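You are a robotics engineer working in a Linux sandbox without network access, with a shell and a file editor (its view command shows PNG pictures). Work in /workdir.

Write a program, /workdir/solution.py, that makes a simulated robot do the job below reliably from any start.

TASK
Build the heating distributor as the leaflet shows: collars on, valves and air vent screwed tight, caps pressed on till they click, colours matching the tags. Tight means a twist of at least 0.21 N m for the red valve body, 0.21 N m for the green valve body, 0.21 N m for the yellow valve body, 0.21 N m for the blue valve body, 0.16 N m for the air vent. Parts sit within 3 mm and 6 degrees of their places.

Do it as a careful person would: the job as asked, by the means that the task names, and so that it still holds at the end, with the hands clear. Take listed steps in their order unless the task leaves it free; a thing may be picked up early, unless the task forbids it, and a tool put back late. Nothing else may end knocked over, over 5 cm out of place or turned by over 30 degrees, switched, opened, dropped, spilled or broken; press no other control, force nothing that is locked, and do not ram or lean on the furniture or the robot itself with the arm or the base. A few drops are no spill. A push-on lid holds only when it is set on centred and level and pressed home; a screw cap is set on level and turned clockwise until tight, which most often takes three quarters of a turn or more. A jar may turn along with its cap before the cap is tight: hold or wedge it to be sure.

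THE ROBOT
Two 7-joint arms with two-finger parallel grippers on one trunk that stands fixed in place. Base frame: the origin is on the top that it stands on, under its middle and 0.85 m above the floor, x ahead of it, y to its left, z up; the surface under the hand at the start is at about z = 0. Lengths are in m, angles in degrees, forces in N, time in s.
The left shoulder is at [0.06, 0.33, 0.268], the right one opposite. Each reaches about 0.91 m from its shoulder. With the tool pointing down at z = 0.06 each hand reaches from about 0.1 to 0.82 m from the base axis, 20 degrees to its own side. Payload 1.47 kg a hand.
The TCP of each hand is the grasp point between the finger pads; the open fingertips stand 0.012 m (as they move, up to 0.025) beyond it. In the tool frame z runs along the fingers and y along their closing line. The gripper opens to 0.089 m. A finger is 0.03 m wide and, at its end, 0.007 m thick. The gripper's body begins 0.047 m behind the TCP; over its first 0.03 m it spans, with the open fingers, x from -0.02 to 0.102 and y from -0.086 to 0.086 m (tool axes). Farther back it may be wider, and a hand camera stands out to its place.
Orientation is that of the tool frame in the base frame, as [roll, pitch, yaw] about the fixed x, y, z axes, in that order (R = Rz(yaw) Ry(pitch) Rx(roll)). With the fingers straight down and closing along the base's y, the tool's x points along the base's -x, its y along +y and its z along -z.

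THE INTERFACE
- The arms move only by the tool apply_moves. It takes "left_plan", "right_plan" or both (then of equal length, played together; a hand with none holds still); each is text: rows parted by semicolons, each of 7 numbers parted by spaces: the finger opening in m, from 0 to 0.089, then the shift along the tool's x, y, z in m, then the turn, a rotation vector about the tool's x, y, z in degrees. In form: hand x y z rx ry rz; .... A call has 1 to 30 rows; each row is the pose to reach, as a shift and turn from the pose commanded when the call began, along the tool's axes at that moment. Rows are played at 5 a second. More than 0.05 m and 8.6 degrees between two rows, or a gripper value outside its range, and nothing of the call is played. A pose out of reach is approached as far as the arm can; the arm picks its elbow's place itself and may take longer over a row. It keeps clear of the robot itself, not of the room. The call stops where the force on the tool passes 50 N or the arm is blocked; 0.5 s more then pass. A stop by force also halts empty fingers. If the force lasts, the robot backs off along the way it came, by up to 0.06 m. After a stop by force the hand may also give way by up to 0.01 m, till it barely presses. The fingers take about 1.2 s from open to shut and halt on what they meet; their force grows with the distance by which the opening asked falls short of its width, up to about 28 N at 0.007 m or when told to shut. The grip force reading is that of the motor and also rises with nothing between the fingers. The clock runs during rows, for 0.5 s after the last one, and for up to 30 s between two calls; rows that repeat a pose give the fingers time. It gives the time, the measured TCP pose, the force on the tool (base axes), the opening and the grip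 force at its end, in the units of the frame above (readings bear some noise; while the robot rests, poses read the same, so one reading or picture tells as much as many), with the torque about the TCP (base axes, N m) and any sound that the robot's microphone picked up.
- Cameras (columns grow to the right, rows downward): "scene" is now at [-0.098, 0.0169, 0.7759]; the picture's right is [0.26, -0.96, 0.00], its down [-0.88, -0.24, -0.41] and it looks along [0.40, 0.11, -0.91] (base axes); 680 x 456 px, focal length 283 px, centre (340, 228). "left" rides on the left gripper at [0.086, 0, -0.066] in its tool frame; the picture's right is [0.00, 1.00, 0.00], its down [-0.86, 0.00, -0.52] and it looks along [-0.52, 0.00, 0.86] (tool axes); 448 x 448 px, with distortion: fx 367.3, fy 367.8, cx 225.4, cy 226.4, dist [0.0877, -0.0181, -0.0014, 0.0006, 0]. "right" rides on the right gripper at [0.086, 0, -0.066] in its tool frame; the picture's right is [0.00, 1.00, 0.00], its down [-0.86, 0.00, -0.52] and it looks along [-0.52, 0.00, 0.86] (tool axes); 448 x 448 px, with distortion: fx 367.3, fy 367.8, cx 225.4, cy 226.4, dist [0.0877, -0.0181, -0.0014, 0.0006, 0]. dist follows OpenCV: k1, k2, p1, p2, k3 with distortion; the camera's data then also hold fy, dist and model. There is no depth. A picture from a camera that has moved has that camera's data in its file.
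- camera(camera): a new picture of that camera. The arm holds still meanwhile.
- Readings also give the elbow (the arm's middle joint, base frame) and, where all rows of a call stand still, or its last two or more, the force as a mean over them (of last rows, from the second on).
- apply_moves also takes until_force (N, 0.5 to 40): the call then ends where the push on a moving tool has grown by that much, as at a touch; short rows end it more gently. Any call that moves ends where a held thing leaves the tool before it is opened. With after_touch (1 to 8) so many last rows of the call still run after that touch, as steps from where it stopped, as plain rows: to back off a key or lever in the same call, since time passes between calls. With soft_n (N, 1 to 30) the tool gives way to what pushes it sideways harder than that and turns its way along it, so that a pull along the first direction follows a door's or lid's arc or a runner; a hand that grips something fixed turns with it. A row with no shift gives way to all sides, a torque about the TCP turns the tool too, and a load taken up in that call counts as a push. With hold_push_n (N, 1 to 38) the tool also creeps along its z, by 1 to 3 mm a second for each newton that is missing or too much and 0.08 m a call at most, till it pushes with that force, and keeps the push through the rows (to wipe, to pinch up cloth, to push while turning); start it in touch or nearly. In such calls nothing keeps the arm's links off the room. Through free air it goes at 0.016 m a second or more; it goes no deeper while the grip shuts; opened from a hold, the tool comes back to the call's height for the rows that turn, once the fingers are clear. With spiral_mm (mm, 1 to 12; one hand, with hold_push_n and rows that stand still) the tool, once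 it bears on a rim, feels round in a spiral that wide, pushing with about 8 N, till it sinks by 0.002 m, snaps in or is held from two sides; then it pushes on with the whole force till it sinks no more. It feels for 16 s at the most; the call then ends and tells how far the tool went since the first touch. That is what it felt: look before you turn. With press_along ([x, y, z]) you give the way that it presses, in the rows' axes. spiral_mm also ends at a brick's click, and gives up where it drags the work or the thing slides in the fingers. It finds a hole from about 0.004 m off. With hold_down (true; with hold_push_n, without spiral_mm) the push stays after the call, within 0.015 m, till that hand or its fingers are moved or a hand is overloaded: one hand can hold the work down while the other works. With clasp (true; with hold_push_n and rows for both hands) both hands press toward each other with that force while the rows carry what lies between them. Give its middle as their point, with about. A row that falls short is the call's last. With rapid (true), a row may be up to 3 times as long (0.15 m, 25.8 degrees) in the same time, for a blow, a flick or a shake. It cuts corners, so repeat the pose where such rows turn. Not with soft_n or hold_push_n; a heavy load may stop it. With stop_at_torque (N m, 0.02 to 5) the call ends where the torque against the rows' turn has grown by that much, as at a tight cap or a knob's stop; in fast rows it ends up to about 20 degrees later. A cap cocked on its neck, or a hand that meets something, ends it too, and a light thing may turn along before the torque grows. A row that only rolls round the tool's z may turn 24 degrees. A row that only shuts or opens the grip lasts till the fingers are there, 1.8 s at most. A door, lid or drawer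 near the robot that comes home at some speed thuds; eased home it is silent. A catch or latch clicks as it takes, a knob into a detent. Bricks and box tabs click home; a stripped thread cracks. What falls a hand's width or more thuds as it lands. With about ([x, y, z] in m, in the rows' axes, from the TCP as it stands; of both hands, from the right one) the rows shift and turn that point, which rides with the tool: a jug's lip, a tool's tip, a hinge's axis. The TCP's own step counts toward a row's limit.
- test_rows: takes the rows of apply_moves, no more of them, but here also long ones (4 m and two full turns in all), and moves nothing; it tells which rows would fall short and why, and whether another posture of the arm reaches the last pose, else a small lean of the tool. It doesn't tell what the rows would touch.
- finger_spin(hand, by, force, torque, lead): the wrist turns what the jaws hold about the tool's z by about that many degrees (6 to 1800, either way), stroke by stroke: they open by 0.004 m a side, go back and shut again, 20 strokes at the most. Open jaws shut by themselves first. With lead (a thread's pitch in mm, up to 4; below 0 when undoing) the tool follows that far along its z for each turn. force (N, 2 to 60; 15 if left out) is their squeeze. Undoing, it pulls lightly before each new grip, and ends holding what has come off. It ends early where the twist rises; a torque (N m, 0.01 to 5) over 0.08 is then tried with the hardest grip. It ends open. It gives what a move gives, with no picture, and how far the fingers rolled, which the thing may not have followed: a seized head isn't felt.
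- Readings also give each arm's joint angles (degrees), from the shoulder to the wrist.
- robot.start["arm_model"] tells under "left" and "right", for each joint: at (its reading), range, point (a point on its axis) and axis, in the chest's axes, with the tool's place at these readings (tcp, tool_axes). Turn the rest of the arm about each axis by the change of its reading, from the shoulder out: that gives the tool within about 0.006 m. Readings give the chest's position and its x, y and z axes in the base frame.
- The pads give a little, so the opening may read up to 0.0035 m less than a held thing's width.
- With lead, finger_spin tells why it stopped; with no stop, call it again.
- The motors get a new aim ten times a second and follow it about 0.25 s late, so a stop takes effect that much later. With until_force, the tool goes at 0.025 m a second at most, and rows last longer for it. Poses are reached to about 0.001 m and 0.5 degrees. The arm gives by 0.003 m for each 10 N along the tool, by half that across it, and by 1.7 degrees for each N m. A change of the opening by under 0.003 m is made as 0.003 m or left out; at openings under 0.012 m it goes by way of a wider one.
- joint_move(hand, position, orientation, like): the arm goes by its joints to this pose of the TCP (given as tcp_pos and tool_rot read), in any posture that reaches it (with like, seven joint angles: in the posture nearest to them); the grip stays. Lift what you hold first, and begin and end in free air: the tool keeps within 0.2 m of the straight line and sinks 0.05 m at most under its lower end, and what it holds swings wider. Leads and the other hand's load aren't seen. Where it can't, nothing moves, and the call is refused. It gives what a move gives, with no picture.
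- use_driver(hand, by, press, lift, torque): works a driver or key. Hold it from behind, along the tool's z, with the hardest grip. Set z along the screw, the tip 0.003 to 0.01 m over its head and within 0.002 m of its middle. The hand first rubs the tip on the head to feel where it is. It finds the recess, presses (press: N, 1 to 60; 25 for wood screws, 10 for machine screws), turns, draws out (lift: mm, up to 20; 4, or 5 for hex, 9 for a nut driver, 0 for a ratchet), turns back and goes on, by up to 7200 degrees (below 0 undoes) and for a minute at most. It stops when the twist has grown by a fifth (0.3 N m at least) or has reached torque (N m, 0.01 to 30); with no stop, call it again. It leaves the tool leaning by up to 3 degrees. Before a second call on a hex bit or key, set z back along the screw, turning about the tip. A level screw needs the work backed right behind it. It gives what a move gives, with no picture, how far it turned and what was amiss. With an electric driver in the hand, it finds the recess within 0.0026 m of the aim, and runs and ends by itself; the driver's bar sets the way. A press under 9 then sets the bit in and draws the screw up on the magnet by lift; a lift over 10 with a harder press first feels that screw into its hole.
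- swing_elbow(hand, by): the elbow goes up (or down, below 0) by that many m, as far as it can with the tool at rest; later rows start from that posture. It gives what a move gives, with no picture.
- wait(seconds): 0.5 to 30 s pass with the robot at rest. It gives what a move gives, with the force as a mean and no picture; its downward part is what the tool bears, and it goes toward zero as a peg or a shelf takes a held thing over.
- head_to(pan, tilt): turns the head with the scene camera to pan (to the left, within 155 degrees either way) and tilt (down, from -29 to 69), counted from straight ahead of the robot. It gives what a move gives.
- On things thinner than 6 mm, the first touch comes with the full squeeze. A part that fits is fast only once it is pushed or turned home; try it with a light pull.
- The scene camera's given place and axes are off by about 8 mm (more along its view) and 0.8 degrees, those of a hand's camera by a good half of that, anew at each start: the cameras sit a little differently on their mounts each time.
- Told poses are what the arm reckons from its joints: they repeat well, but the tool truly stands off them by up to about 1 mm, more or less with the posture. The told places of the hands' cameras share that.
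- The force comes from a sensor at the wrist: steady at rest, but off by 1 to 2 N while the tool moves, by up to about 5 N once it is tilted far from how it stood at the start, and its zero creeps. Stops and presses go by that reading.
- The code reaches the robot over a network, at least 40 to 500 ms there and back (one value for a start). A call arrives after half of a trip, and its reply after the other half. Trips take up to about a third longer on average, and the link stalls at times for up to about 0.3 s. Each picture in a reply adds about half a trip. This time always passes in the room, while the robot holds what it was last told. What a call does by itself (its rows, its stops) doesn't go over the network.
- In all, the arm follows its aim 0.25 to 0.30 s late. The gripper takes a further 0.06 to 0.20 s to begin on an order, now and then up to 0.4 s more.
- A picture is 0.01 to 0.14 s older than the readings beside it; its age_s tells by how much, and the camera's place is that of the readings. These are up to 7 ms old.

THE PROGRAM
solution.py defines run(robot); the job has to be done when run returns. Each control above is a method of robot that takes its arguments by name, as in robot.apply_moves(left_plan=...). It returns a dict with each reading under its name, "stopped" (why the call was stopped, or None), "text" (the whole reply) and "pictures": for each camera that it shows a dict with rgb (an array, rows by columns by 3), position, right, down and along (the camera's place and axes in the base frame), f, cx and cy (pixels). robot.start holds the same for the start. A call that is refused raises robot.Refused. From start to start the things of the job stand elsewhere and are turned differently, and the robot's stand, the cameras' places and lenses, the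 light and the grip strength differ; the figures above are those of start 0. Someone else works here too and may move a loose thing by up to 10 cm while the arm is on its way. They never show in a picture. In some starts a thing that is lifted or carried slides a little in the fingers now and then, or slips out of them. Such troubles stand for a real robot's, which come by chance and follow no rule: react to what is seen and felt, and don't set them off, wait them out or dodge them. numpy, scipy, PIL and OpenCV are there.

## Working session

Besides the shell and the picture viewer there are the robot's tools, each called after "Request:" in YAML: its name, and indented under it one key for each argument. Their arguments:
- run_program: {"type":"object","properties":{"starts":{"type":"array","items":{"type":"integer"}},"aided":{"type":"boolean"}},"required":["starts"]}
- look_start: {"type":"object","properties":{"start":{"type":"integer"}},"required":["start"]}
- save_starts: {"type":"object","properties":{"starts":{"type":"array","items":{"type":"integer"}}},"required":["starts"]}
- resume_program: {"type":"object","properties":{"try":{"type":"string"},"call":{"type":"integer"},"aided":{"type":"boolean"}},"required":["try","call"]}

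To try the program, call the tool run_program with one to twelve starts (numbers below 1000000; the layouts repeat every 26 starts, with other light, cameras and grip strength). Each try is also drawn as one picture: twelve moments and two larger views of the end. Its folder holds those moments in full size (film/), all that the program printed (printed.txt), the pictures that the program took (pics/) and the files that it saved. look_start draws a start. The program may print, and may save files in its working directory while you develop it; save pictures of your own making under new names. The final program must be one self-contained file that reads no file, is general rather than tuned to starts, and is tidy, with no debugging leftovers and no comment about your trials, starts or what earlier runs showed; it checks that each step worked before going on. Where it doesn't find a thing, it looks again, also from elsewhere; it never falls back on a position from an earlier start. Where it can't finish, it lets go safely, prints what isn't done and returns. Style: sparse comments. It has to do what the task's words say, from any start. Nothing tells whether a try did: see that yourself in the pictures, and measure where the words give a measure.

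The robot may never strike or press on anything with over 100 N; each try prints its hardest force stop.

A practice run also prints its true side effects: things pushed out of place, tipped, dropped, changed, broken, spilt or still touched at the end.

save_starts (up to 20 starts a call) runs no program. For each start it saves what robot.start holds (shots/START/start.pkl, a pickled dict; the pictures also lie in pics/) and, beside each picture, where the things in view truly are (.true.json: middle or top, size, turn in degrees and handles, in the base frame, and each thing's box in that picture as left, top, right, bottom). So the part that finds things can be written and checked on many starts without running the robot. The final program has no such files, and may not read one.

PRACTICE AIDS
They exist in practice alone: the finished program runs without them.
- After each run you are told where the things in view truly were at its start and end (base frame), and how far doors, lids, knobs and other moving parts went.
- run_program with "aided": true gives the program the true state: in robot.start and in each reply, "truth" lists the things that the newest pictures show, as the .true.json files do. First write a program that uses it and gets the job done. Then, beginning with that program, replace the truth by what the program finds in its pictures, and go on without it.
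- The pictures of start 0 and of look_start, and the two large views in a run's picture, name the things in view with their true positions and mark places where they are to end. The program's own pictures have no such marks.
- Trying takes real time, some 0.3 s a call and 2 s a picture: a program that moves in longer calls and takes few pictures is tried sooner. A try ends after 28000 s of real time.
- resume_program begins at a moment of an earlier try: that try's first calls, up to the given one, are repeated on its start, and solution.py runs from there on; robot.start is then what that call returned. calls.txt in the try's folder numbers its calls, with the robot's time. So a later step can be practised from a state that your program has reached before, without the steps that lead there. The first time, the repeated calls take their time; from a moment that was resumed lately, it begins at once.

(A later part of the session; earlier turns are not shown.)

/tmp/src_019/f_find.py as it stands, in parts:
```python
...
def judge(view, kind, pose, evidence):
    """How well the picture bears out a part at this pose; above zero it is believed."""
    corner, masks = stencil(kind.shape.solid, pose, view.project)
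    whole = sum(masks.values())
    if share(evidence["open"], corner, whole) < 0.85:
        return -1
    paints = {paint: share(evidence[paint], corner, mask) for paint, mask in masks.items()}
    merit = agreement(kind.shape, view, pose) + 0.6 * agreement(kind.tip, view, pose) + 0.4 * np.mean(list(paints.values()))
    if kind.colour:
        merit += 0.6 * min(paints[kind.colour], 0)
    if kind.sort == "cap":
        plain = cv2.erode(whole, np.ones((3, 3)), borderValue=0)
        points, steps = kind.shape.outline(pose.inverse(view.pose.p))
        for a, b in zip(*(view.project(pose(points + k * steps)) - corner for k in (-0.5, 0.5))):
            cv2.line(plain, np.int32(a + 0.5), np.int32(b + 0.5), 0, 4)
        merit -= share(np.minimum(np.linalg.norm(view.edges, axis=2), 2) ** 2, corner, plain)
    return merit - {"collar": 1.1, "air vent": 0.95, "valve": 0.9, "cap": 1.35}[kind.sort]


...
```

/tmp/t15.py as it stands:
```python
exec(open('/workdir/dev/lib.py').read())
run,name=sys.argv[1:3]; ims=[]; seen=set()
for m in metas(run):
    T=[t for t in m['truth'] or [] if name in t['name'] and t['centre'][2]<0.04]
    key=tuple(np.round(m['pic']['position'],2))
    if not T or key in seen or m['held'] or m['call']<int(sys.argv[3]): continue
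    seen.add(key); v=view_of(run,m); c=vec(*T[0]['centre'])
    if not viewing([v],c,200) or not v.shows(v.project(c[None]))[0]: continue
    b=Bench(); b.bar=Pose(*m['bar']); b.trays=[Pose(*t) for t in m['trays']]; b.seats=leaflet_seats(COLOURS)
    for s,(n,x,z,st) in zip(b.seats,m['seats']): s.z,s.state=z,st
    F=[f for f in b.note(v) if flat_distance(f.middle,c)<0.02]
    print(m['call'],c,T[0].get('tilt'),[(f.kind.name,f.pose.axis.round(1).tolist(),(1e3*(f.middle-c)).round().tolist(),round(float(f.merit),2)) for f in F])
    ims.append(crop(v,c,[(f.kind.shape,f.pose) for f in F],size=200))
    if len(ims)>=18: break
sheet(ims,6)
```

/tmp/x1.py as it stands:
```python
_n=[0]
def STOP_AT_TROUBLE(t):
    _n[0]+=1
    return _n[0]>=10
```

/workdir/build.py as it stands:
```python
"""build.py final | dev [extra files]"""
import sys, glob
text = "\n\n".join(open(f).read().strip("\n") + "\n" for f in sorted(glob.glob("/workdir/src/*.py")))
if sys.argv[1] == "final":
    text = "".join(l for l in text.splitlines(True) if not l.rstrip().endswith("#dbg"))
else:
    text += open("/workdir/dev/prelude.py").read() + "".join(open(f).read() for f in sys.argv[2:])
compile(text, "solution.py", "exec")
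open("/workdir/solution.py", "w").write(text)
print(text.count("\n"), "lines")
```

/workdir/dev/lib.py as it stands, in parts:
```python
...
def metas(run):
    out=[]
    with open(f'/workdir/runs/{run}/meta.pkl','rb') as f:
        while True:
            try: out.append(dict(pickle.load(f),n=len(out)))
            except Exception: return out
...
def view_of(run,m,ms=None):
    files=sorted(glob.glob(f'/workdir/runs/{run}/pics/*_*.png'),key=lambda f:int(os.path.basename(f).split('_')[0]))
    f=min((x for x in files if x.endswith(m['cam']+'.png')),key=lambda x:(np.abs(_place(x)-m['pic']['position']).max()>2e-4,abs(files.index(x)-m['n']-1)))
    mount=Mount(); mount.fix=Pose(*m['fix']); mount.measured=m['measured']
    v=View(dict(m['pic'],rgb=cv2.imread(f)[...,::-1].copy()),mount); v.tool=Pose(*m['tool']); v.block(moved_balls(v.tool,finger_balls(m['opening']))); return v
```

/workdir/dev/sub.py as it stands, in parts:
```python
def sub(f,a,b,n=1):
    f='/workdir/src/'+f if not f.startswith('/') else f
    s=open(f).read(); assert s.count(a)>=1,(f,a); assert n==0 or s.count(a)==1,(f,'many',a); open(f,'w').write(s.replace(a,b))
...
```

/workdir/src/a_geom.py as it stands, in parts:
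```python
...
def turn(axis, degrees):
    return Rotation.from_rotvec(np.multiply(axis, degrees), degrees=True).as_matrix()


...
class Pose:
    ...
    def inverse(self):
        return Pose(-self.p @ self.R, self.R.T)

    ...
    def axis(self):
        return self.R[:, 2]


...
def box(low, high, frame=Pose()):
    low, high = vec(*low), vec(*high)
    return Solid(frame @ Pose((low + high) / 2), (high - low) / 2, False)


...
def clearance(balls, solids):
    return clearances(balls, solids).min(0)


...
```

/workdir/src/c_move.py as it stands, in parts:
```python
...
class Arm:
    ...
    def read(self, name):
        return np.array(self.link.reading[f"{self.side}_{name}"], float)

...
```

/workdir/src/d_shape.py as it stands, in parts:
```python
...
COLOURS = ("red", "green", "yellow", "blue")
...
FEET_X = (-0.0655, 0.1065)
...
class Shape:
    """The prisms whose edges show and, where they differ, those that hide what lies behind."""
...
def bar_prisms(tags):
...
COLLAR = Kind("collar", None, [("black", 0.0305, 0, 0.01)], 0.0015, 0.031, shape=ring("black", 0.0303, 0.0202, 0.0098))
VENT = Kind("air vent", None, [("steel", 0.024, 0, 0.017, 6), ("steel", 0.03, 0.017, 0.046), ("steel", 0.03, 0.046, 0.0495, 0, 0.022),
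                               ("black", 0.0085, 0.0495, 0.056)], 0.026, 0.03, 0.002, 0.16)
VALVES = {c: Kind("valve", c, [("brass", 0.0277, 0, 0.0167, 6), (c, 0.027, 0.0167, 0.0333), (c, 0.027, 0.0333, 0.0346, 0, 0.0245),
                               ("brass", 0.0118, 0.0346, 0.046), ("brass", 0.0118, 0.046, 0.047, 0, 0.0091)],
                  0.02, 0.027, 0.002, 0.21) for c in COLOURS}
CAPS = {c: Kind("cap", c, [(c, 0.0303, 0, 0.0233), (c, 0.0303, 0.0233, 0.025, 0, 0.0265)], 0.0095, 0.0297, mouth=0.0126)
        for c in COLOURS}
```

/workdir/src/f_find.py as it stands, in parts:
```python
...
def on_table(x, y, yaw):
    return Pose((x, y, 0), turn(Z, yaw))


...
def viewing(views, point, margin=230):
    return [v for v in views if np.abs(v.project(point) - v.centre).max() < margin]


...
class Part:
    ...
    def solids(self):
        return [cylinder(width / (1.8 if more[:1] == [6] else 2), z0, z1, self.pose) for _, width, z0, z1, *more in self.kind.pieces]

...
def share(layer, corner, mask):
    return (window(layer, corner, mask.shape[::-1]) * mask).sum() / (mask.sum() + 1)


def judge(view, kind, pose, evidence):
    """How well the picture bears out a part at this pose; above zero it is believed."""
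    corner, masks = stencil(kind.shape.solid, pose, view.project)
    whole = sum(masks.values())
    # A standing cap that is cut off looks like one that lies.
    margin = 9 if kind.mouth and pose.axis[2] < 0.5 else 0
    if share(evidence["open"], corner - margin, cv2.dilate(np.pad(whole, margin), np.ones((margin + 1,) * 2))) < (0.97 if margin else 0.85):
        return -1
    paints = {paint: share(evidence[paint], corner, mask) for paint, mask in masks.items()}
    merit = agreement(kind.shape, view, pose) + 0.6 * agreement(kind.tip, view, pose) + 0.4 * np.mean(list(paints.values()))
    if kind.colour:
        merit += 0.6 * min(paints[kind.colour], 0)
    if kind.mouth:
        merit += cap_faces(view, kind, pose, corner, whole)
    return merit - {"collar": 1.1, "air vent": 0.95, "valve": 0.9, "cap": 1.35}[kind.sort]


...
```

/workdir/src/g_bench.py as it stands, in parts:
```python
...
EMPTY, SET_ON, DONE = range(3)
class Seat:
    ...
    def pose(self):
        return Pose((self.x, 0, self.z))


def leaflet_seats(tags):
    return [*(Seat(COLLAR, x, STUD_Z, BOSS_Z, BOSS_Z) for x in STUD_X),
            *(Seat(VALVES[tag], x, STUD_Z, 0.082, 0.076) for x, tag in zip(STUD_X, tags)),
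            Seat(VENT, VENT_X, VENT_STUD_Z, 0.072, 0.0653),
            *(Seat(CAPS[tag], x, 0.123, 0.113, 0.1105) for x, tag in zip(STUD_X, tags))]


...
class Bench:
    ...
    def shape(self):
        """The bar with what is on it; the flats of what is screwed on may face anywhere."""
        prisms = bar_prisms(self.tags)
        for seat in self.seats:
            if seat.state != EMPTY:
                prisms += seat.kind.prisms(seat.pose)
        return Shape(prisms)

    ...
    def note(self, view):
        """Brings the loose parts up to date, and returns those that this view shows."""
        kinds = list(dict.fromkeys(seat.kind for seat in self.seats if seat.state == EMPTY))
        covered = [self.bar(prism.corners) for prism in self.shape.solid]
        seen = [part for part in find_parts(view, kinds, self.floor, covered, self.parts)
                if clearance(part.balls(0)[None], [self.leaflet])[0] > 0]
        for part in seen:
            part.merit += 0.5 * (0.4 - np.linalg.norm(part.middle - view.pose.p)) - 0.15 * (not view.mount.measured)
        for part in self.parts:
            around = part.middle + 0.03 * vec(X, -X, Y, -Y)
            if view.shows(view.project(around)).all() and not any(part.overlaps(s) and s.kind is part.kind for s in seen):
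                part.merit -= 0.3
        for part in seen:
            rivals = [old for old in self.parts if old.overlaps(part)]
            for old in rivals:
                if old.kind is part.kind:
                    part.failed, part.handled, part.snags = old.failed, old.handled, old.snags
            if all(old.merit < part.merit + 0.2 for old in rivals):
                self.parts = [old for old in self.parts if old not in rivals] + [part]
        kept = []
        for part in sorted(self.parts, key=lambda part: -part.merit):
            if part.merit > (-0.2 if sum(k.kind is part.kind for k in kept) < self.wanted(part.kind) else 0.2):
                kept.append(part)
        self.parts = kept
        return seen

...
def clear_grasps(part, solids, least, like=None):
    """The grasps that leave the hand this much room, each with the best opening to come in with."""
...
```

View /tmp/m.png

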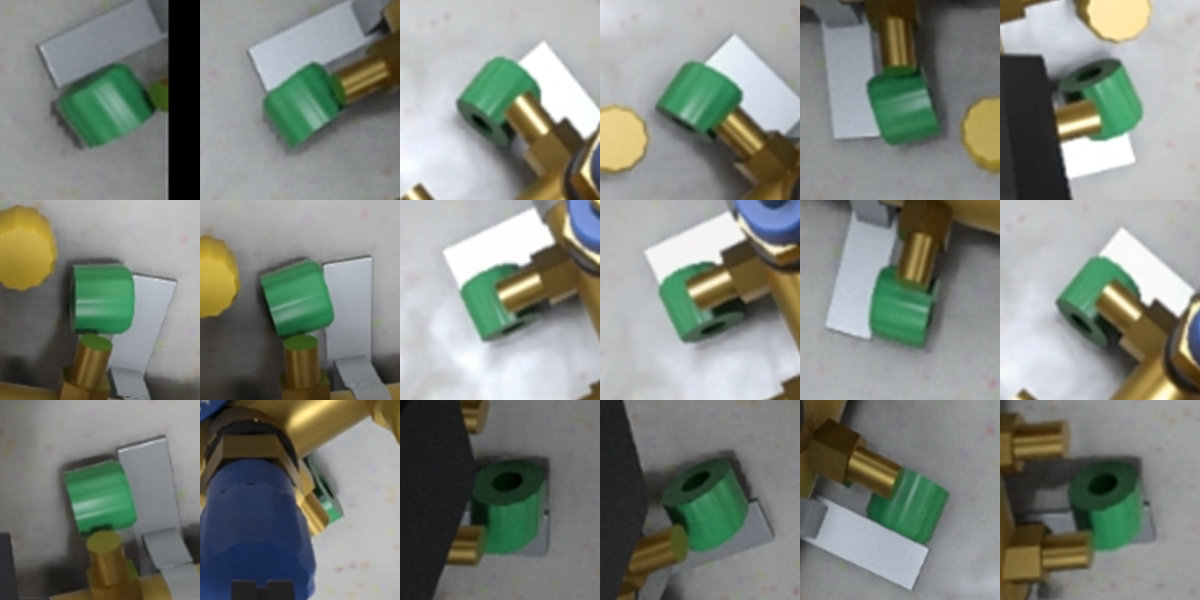

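```bash
cd /workdir && export OMP_NUM_THREADS=1 OPENBLAS_NUM_THREADS=1; cat > /tmp/t16.py <<'E'
exec(open('/workdir/dev/lib.py').read())
rng=np.random.default_rng(0)
b=Bench(); b.bar=on_table(0.25,0.05,90); b.trays=[on_table(0.27,0.42,90),on_table(0.27,-0.3,90)]; b.seats=leaflet_seats(COLOURS)
S=Shape(bar_prisms(COLOURS))
pts=np.vstack([b.bar(p.points) for p in S.prisms if p.corners[:,2].max()>0.004])
feet=[box((x-0.0105,-0.0645,0),(x+0.0105,0.0645,0.003),b.bar) for x in FEET_X]+[box((x-0.007,-0.019,0),(x+0.007,0.019,0.04),b.bar) for x in FEET_X]
fp=np.vstack([s.pose(rng.uniform(-1,1,(400,3))*s.half) for s in feet]); pts=np.vstack([pts,fp])
for kind,n,pose0 in ((COLLAR,2,'up'),(VALVES['red'],6,'ly'),(VENT,8,'ly'),(CAPS['red'],11,'ly'),(CAPS['red'],11,'up')):
    for i,s in enumerate(b.seats): s.state,s.z=(DONE,s.home) if i<n else (EMPTY,s.start)
    res=[]
    while len(res)<150:
        x,y=rng.uniform(-0.17,0.17),rng.uniform(0.0,0.085)*rng.choice((-1,1)); c=b.bar((x,y,0))
        p=Part(kind,Pose(c,turn(Z,rng.uniform(0,360))) @ (Pose() if pose0=='up' else Pose((0,0,kind.width/2),turn(Y,90))@Pose((0,0,-kind.height/2))))
        if clearance(np.c_[pts,np.zeros(len(pts))][None],p.solids())[0]<0: continue
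        b.parts=[p]; res.append((abs(y),bool(clear_grasps(p,b.solids(p),0.0015)),bool(clear_grasps(p,b.solids(p),-0.001))))
    r=np.array(res); print(kind.name,pose0,[(f'{lo}-{lo+15}',int(k.sum()),r[k,1].mean().round(2).item(),r[k,2].mean().round(2).item()) for lo in (0,25,40,55,70) for k in [(r[:,0]*1e3>=lo)&(r[:,0]*1e3<(lo+15 if lo else 25))] if k.any()])
E
time python3 /tmp/t16.py
```

```text
collar up [('0-15', 38, 0.03, 0.05), ('25-40', 25, 0.08, 0.12), ('40-55', 19, 0.53, 0.63), ('55-70', 32, 0.84, 0.88), ('70-85', 36, 1.0, 1.0)]
red valve ly [('0-15', 9, 0.0, 0.0), ('25-40', 24, 0.08, 0.08), ('40-55', 34, 0.18, 0.24), ('55-70', 35, 0.6, 0.69), ('70-85', 48, 0.9, 0.96)]
air vent ly [('0-15', 3, 0.0, 0.0), ('25-40', 24, 0.08, 0.17), ('40-55', 35, 0.11, 0.23), ('55-70', 41, 0.41, 0.63), ('70-85', 47, 0.94, 0.96)]
red cap ly [('0-15', 3, 0.0, 0.0), ('25-40', 32, 0.03, 0.09), ('40-55', 34, 0.06, 0.15), ('55-70', 40, 0.2, 0.32), ('70-85', 41, 0.76, 0.88)]
red cap up [('0-15', 7, 0.0, 0.0), ('25-40', 42, 0.07, 0.1), ('40-55', 31, 0.35, 0.52), ('55-70', 29, 0.86, 0.97), ('70-85', 41, 1.0, 1.0)]
real	7m44.835s
user	7m13.849s
sys	0m15.443s
```

```bash
cd /workdir && ls runs | tr '\n' ' '; echo; grep -c 'left the tool' runs/0{1[4-9],2[0-2],28}*/raw.txt 2>/dev/null | grep -v ':0'; grep -H 'left the tool' runs/0{1[4-9],2[0-2],28}*/raw.txt | cut -c1-210; grep -H 'thud' runs/0{1[4-9],2[0-2],28}*/log.txt | cut -c1-120; grep -H SLIP runs/0{1[4-9],2[0-2],28}*/log.txt | cut -c1-170
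```

```text
002_start1 004_start1 005_start1 006_start1 007_start1 008_start1 009_start1 010_start0 010_start13 011_start11 011_start16 011_start2 011_start20 011_start3 011_start5 011_start7 011_start9 012_start2 013_start2 014_start13 015_start1 016_start1 016_start7 017_start1 018_start1 018_start16 018_start3 018_start7 019_start3 019_start7 020_start28 020_start38 020_start39 021_start0 022_start26 022_start46 022_start54 022_start64 023_start64 024_start64 025_start64 026_start64 027_start26 028_start27 028_start31 028_start33 028_start40 028_start42 028_start51 029_start26 
runs/016_start7/raw.txt:1
runs/020_start38/raw.txt:1
runs/022_start26/raw.txt:1
runs/022_start64/raw.txt:1
runs/028_start31/raw.txt:1
runs/016_start7/raw.txt:164 apply_moves {'left_plan': '4 rows, last 0.00000 0.00000 0.00000 -0.06173 0.00000 0.00000 0.00000'} -> t 357.5 [0.3087, 0.5321, 0.0902] [179.8, 27.9, 69.5] [0.1, -0.5, -0.5] [0.02, 0.
runs/020_start38/raw.txt:78 joint_move {'hand': 'left', 'position': [0.195, -0.036, 0.205], 'orientation': [180.0, -40.1, -160.107]} -> t 180.7 [0.1956, -0.0355, 0.2047] [-180.0, -40.2, -160.0] [0.0, 0.0, 0.2] 
runs/022_start26/raw.txt:353 apply_moves {'left_plan': '5 rows, last 0.00000 -0.06137 -0.00031 -0.08765 0.00000 0.00000 0.00000'} -> t 770.8 [0.2707, 0.6129, 0.0887] [-179.9, 34.9, 56.0] [0.6, 0.8, -0.1] [-0.11
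runs/022_start64/raw.txt:117 joint_move {'hand': 'left', 'position': [0.352, 0.074, 0.236], 'orientation': [-180.0, -0.01, -0.405]} -> t 272.9 [0.3544, 0.0808, 0.2418] [179.6, -0.4, 0.7] [-0.5, 0.0, -0.2] [-0.0
runs/028_start31/raw.txt:285 apply_moves {'left_plan': '1 rows, last 0.00000 0.00000 0.00000 0.00000 0.00000 0.00000 0.00000'} -> t 602.0 [0.359, 0.4899, 0.0448] [-179.5, 34.9, -103.6] [-0.3, 0.4, 1.0] [-0.07, 
runs/020_start38/log.txt:   HEARD ['heard: thud'] call 78
runs/022_start64/log.txt:   HEARD ['heard: thud'] call 117
runs/018_start1/log.txt:   held yellow valve [(0.65, [-1.0, -0.4, 0.2, -0.1, -3.7]), (0.69, [-2.8, -0.5, 2.5, 1.8, -3.6])] SLIP
runs/018_start1/log.txt:   held blue valve [(0.69, [0.5, 0.6, 0.3, -0.3, 5.8]), (0.76, [-1.4, 0.5, 2.7, 1.6, 5.4])] SLIP
runs/018_start16/log.txt:   held blue valve [(0.65, [0.3, -0.8, 0.5, -0.6, -5.2]), (0.71, [-2.2, -0.7, 3.6, 1.7, -5.6])] SLIP
runs/018_start16/log.txt:   held green valve [(0.74, [0.1, -0.4, 0.2, 0.2, 3.2]), (0.8, [-2.1, -0.3, 3.1, 1.8, 3.2])] SLIP
runs/018_start16/log.txt:   held yellow valve [(0.53, [0.8, -1.1, -0.0, 0.0, 0.9]), (0.66, [-1.8, -1.0, 3.9, 1.4, 1.1])] SLIP
runs/018_start16/log.txt:   held yellow valve [(0.61, [0.7, 0.2, -0.1, 0.6, -1.1]), (0.65, [0.1, 0.3, 0.6, 3.4, -0.7])] SLIP
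runs/018_start7/log.txt:   held collar [(0.24, [2.0, 0.7, 0.4, 0.1, 0.0]), (0.34, [0.4, 1.6, 2.7, 1.8, 0.0])] SLIP
runs/018_start7/log.txt:   held blue valve [(0.68, [0.1, -0.5, 0.2, -0.1, 54.2]), (0.73, [-1.6, -0.5, 2.5, 1.9, 54.4])] SLIP
runs/018_start7/log.txt:   held red valve [(0.24, [1.9, -0.3, 0.3, -0.1, 34.2]), (0.76, [1.7, -0.2, 8.7, -1.7, 0.2])] SLIP
runs/019_start7/log.txt:   held yellow valve [(0.79, [0.3, -0.5, 0.8, -1.9, 53.1]), (0.84, [-0.9, -0.4, 2.0, -2.5, 52.9])] SLIP
runs/020_start39/log.txt:   held air vent [(0.62, [-1.0, -1.1, 0.5, -2.8, -3.5]), (0.67, [-1.5, -1.0, 0.6, -4.4, -2.7])] SLIP
runs/028_start27/log.txt:   held air vent [(0.63, [-1.5, 1.0, -0.5, 0.2, 29.8]), (0.68, [0.0, 1.0, -2.1, -2.1, 30.5])] SLIP
runs/028_start31/log.txt:   held yellow valve [(0.82, [1.5, 0.2, 0.5, -0.5, 2.7]), (0.86, [-1.0, 0.1, 3.4, 0.7, 2.5])] SLIP
runs/028_start31/log.txt:   held yellow cap [(0.72, [2.0, -0.9, 0.7, -0.3, -0.0]), (0.9, [0.4, -0.9, 2.9, 0.3, 0.0])] SLIP
runs/028_start40/log.txt:   held green valve [(0.8, [1.0, -0.4, 0.9, -1.3, 58.2]), (0.83, [-0.0, -0.4, 2.1, -1.2, 58.3])] SLIP
```

```bash
cd /workdir && export OMP_NUM_THREADS=1 OPENBLAS_NUM_THREADS=1; cat > /tmp/e.py <<'E'
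exec(open('/workdir/dev/sub.py').read())
sub('f_find.py','''    # A standing cap that is cut off looks like one that lies.
    margin = 9 if kind.mouth and pose.axis[2] < 0.5 else 0
    if share(evidence["open"], corner - margin, cv2.dilate(np.pad(whole, margin), np.ones((margin + 1,) * 2))) < (0.97 if margin else 0.85):
        return -1
''','''    if share(evidence["open"], corner, whole) < 0.85:
        return -1
    # A standing cap that is cut off looks like one that lies.
    if kind.mouth and pose.axis[2] < 0.5 and share(view.free, corner - 9, cv2.dilate(np.pad(whole, 9), np.ones((10, 10)))) < 0.97:
        return -1
''')
sub('g_bench.py','''        covered = [self.bar(prism.corners) for prism in self.shape.solid]
''','''        covered = [self.bar(prism.corners) for prism in self.shape.solid if prism.corners[:, 2].max() > 0.005]
''')
E
python3 /tmp/e.py; python3 /tmp/t15.py 029_start26 'green valve cap' 17
cat > /tmp/t17.py <<'E'
"""detections near the bar in ordinary runs (all false)"""
exec(open('/workdir/dev/lib.py').read())
for run in sys.argv[1:]:
    n=0
    for m in metas(run):
        if m['bar'] is None or not m['trays'] or not m['seats'] or m['who'] not in ('take','peer','verify') or m['held']: continue
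        v=view_of(run,m); b=Bench(); b.bar=Pose(*m['bar']); b.trays=[Pose(*t) for t in m['trays']]; b.seats=leaflet_seats(COLOURS)
        if not viewing([v],b.bar.p,260): continue
        for s,(nm,x,z,st) in zip(b.seats,m['seats']): s.z,s.state=z,st
        n+=1
        for f in b.note(v):
            l=b.bar.inverse(f.middle)
            if abs(l[0])<0.18 and abs(l[1])<0.085: print(run,m['call'],m['who'],f.kind.name,l.round(3),f.pose.axis.round(1),round(f.merit,2))
    print(run,n,'views')
E
(python3 /tmp/t17.py 028_start27 028_start31 028_start33 > /tmp/o1 & python3 /tmp/t17.py 028_start40 028_start42 028_start51 > /tmp/o2; wait); cat /tmp/o1 /tmp/o2
```

```text
22 [0.175 0.027 0.015] 90 [('green cap', [0.9, 0.5, 0.0], [2.0, 2.0, 0.0], 0.12)]
26 [0.175 0.027 0.015] 90 [('green cap', [0.9, 0.5, 0.0], [2.0, 2.0, 0.0], 0.09)]
29 [0.175 0.027 0.015] 90 []
58 [0.175 0.027 0.015] 90 []
63 [0.175 0.027 0.015] 90 [('green cap', [0.8, 0.5, -0.0], [2.0, -2.0, 0.0], 0.07)]
66 [0.175 0.027 0.015] 90 []
109 [0.175 0.028 0.015] 90 [('green cap', [-0.8, -0.5, 0.0], [-0.0, -0.0, 0.0], 0.15)]
116 [0.174 0.028 0.015] 90 [('green cap', [-0.9, -0.5, 0.0], [1.0, 0.0, 0.0], 0.41)]
127 [0.172 0.033 0.015] 90 []
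129 [0.172 0.033 0.015] 90 []
133 [0.172 0.033 0.015] 90 []
183 [0.172 0.033 0.015] 90 []
194 [0.172 0.033 0.015] 90 [('green cap', [0.9, 0.3, 0.0], [1.0, -1.0, 0.0], 0.37)]
243 [0.172 0.033 0.015] 90 []
248 [0.172 0.033 0.015] 90 [('green cap', [-1.0, -0.3, 0.0], [-1.0, -4.0, 0.0], 0.13)]
250 [0.172 0.033 0.015] 90 [('green cap', [-0.9, -0.3, 0.0], [-2.0, -3.0, 0.0], 0.19)]
285 [0.172 0.033 0.015] 90 []
317 [0.172 0.033 0.015] 90 [('green cap', [-1.0, -0.3, -0.0], [-1.0, -3.0, 0.0], 0.06)]
028_start27 19 views
028_start31 17 views
028_start33 173 verify air vent [0.116 0.027 0.015] [-0.8  0.6  0. ] -0.03
028_start33 15 views
028_start40 88 take air vent [0.082 0.039 0.015] [ 1.  -0.1 -0. ] -0.04
028_start40 19 views
028_start42 15 views
028_start51 16 views
```

```bash
cd /workdir && python3 build.py dev /tmp/x1.py && cp -r src /tmp/src_030
```

```text
1993 lines
```

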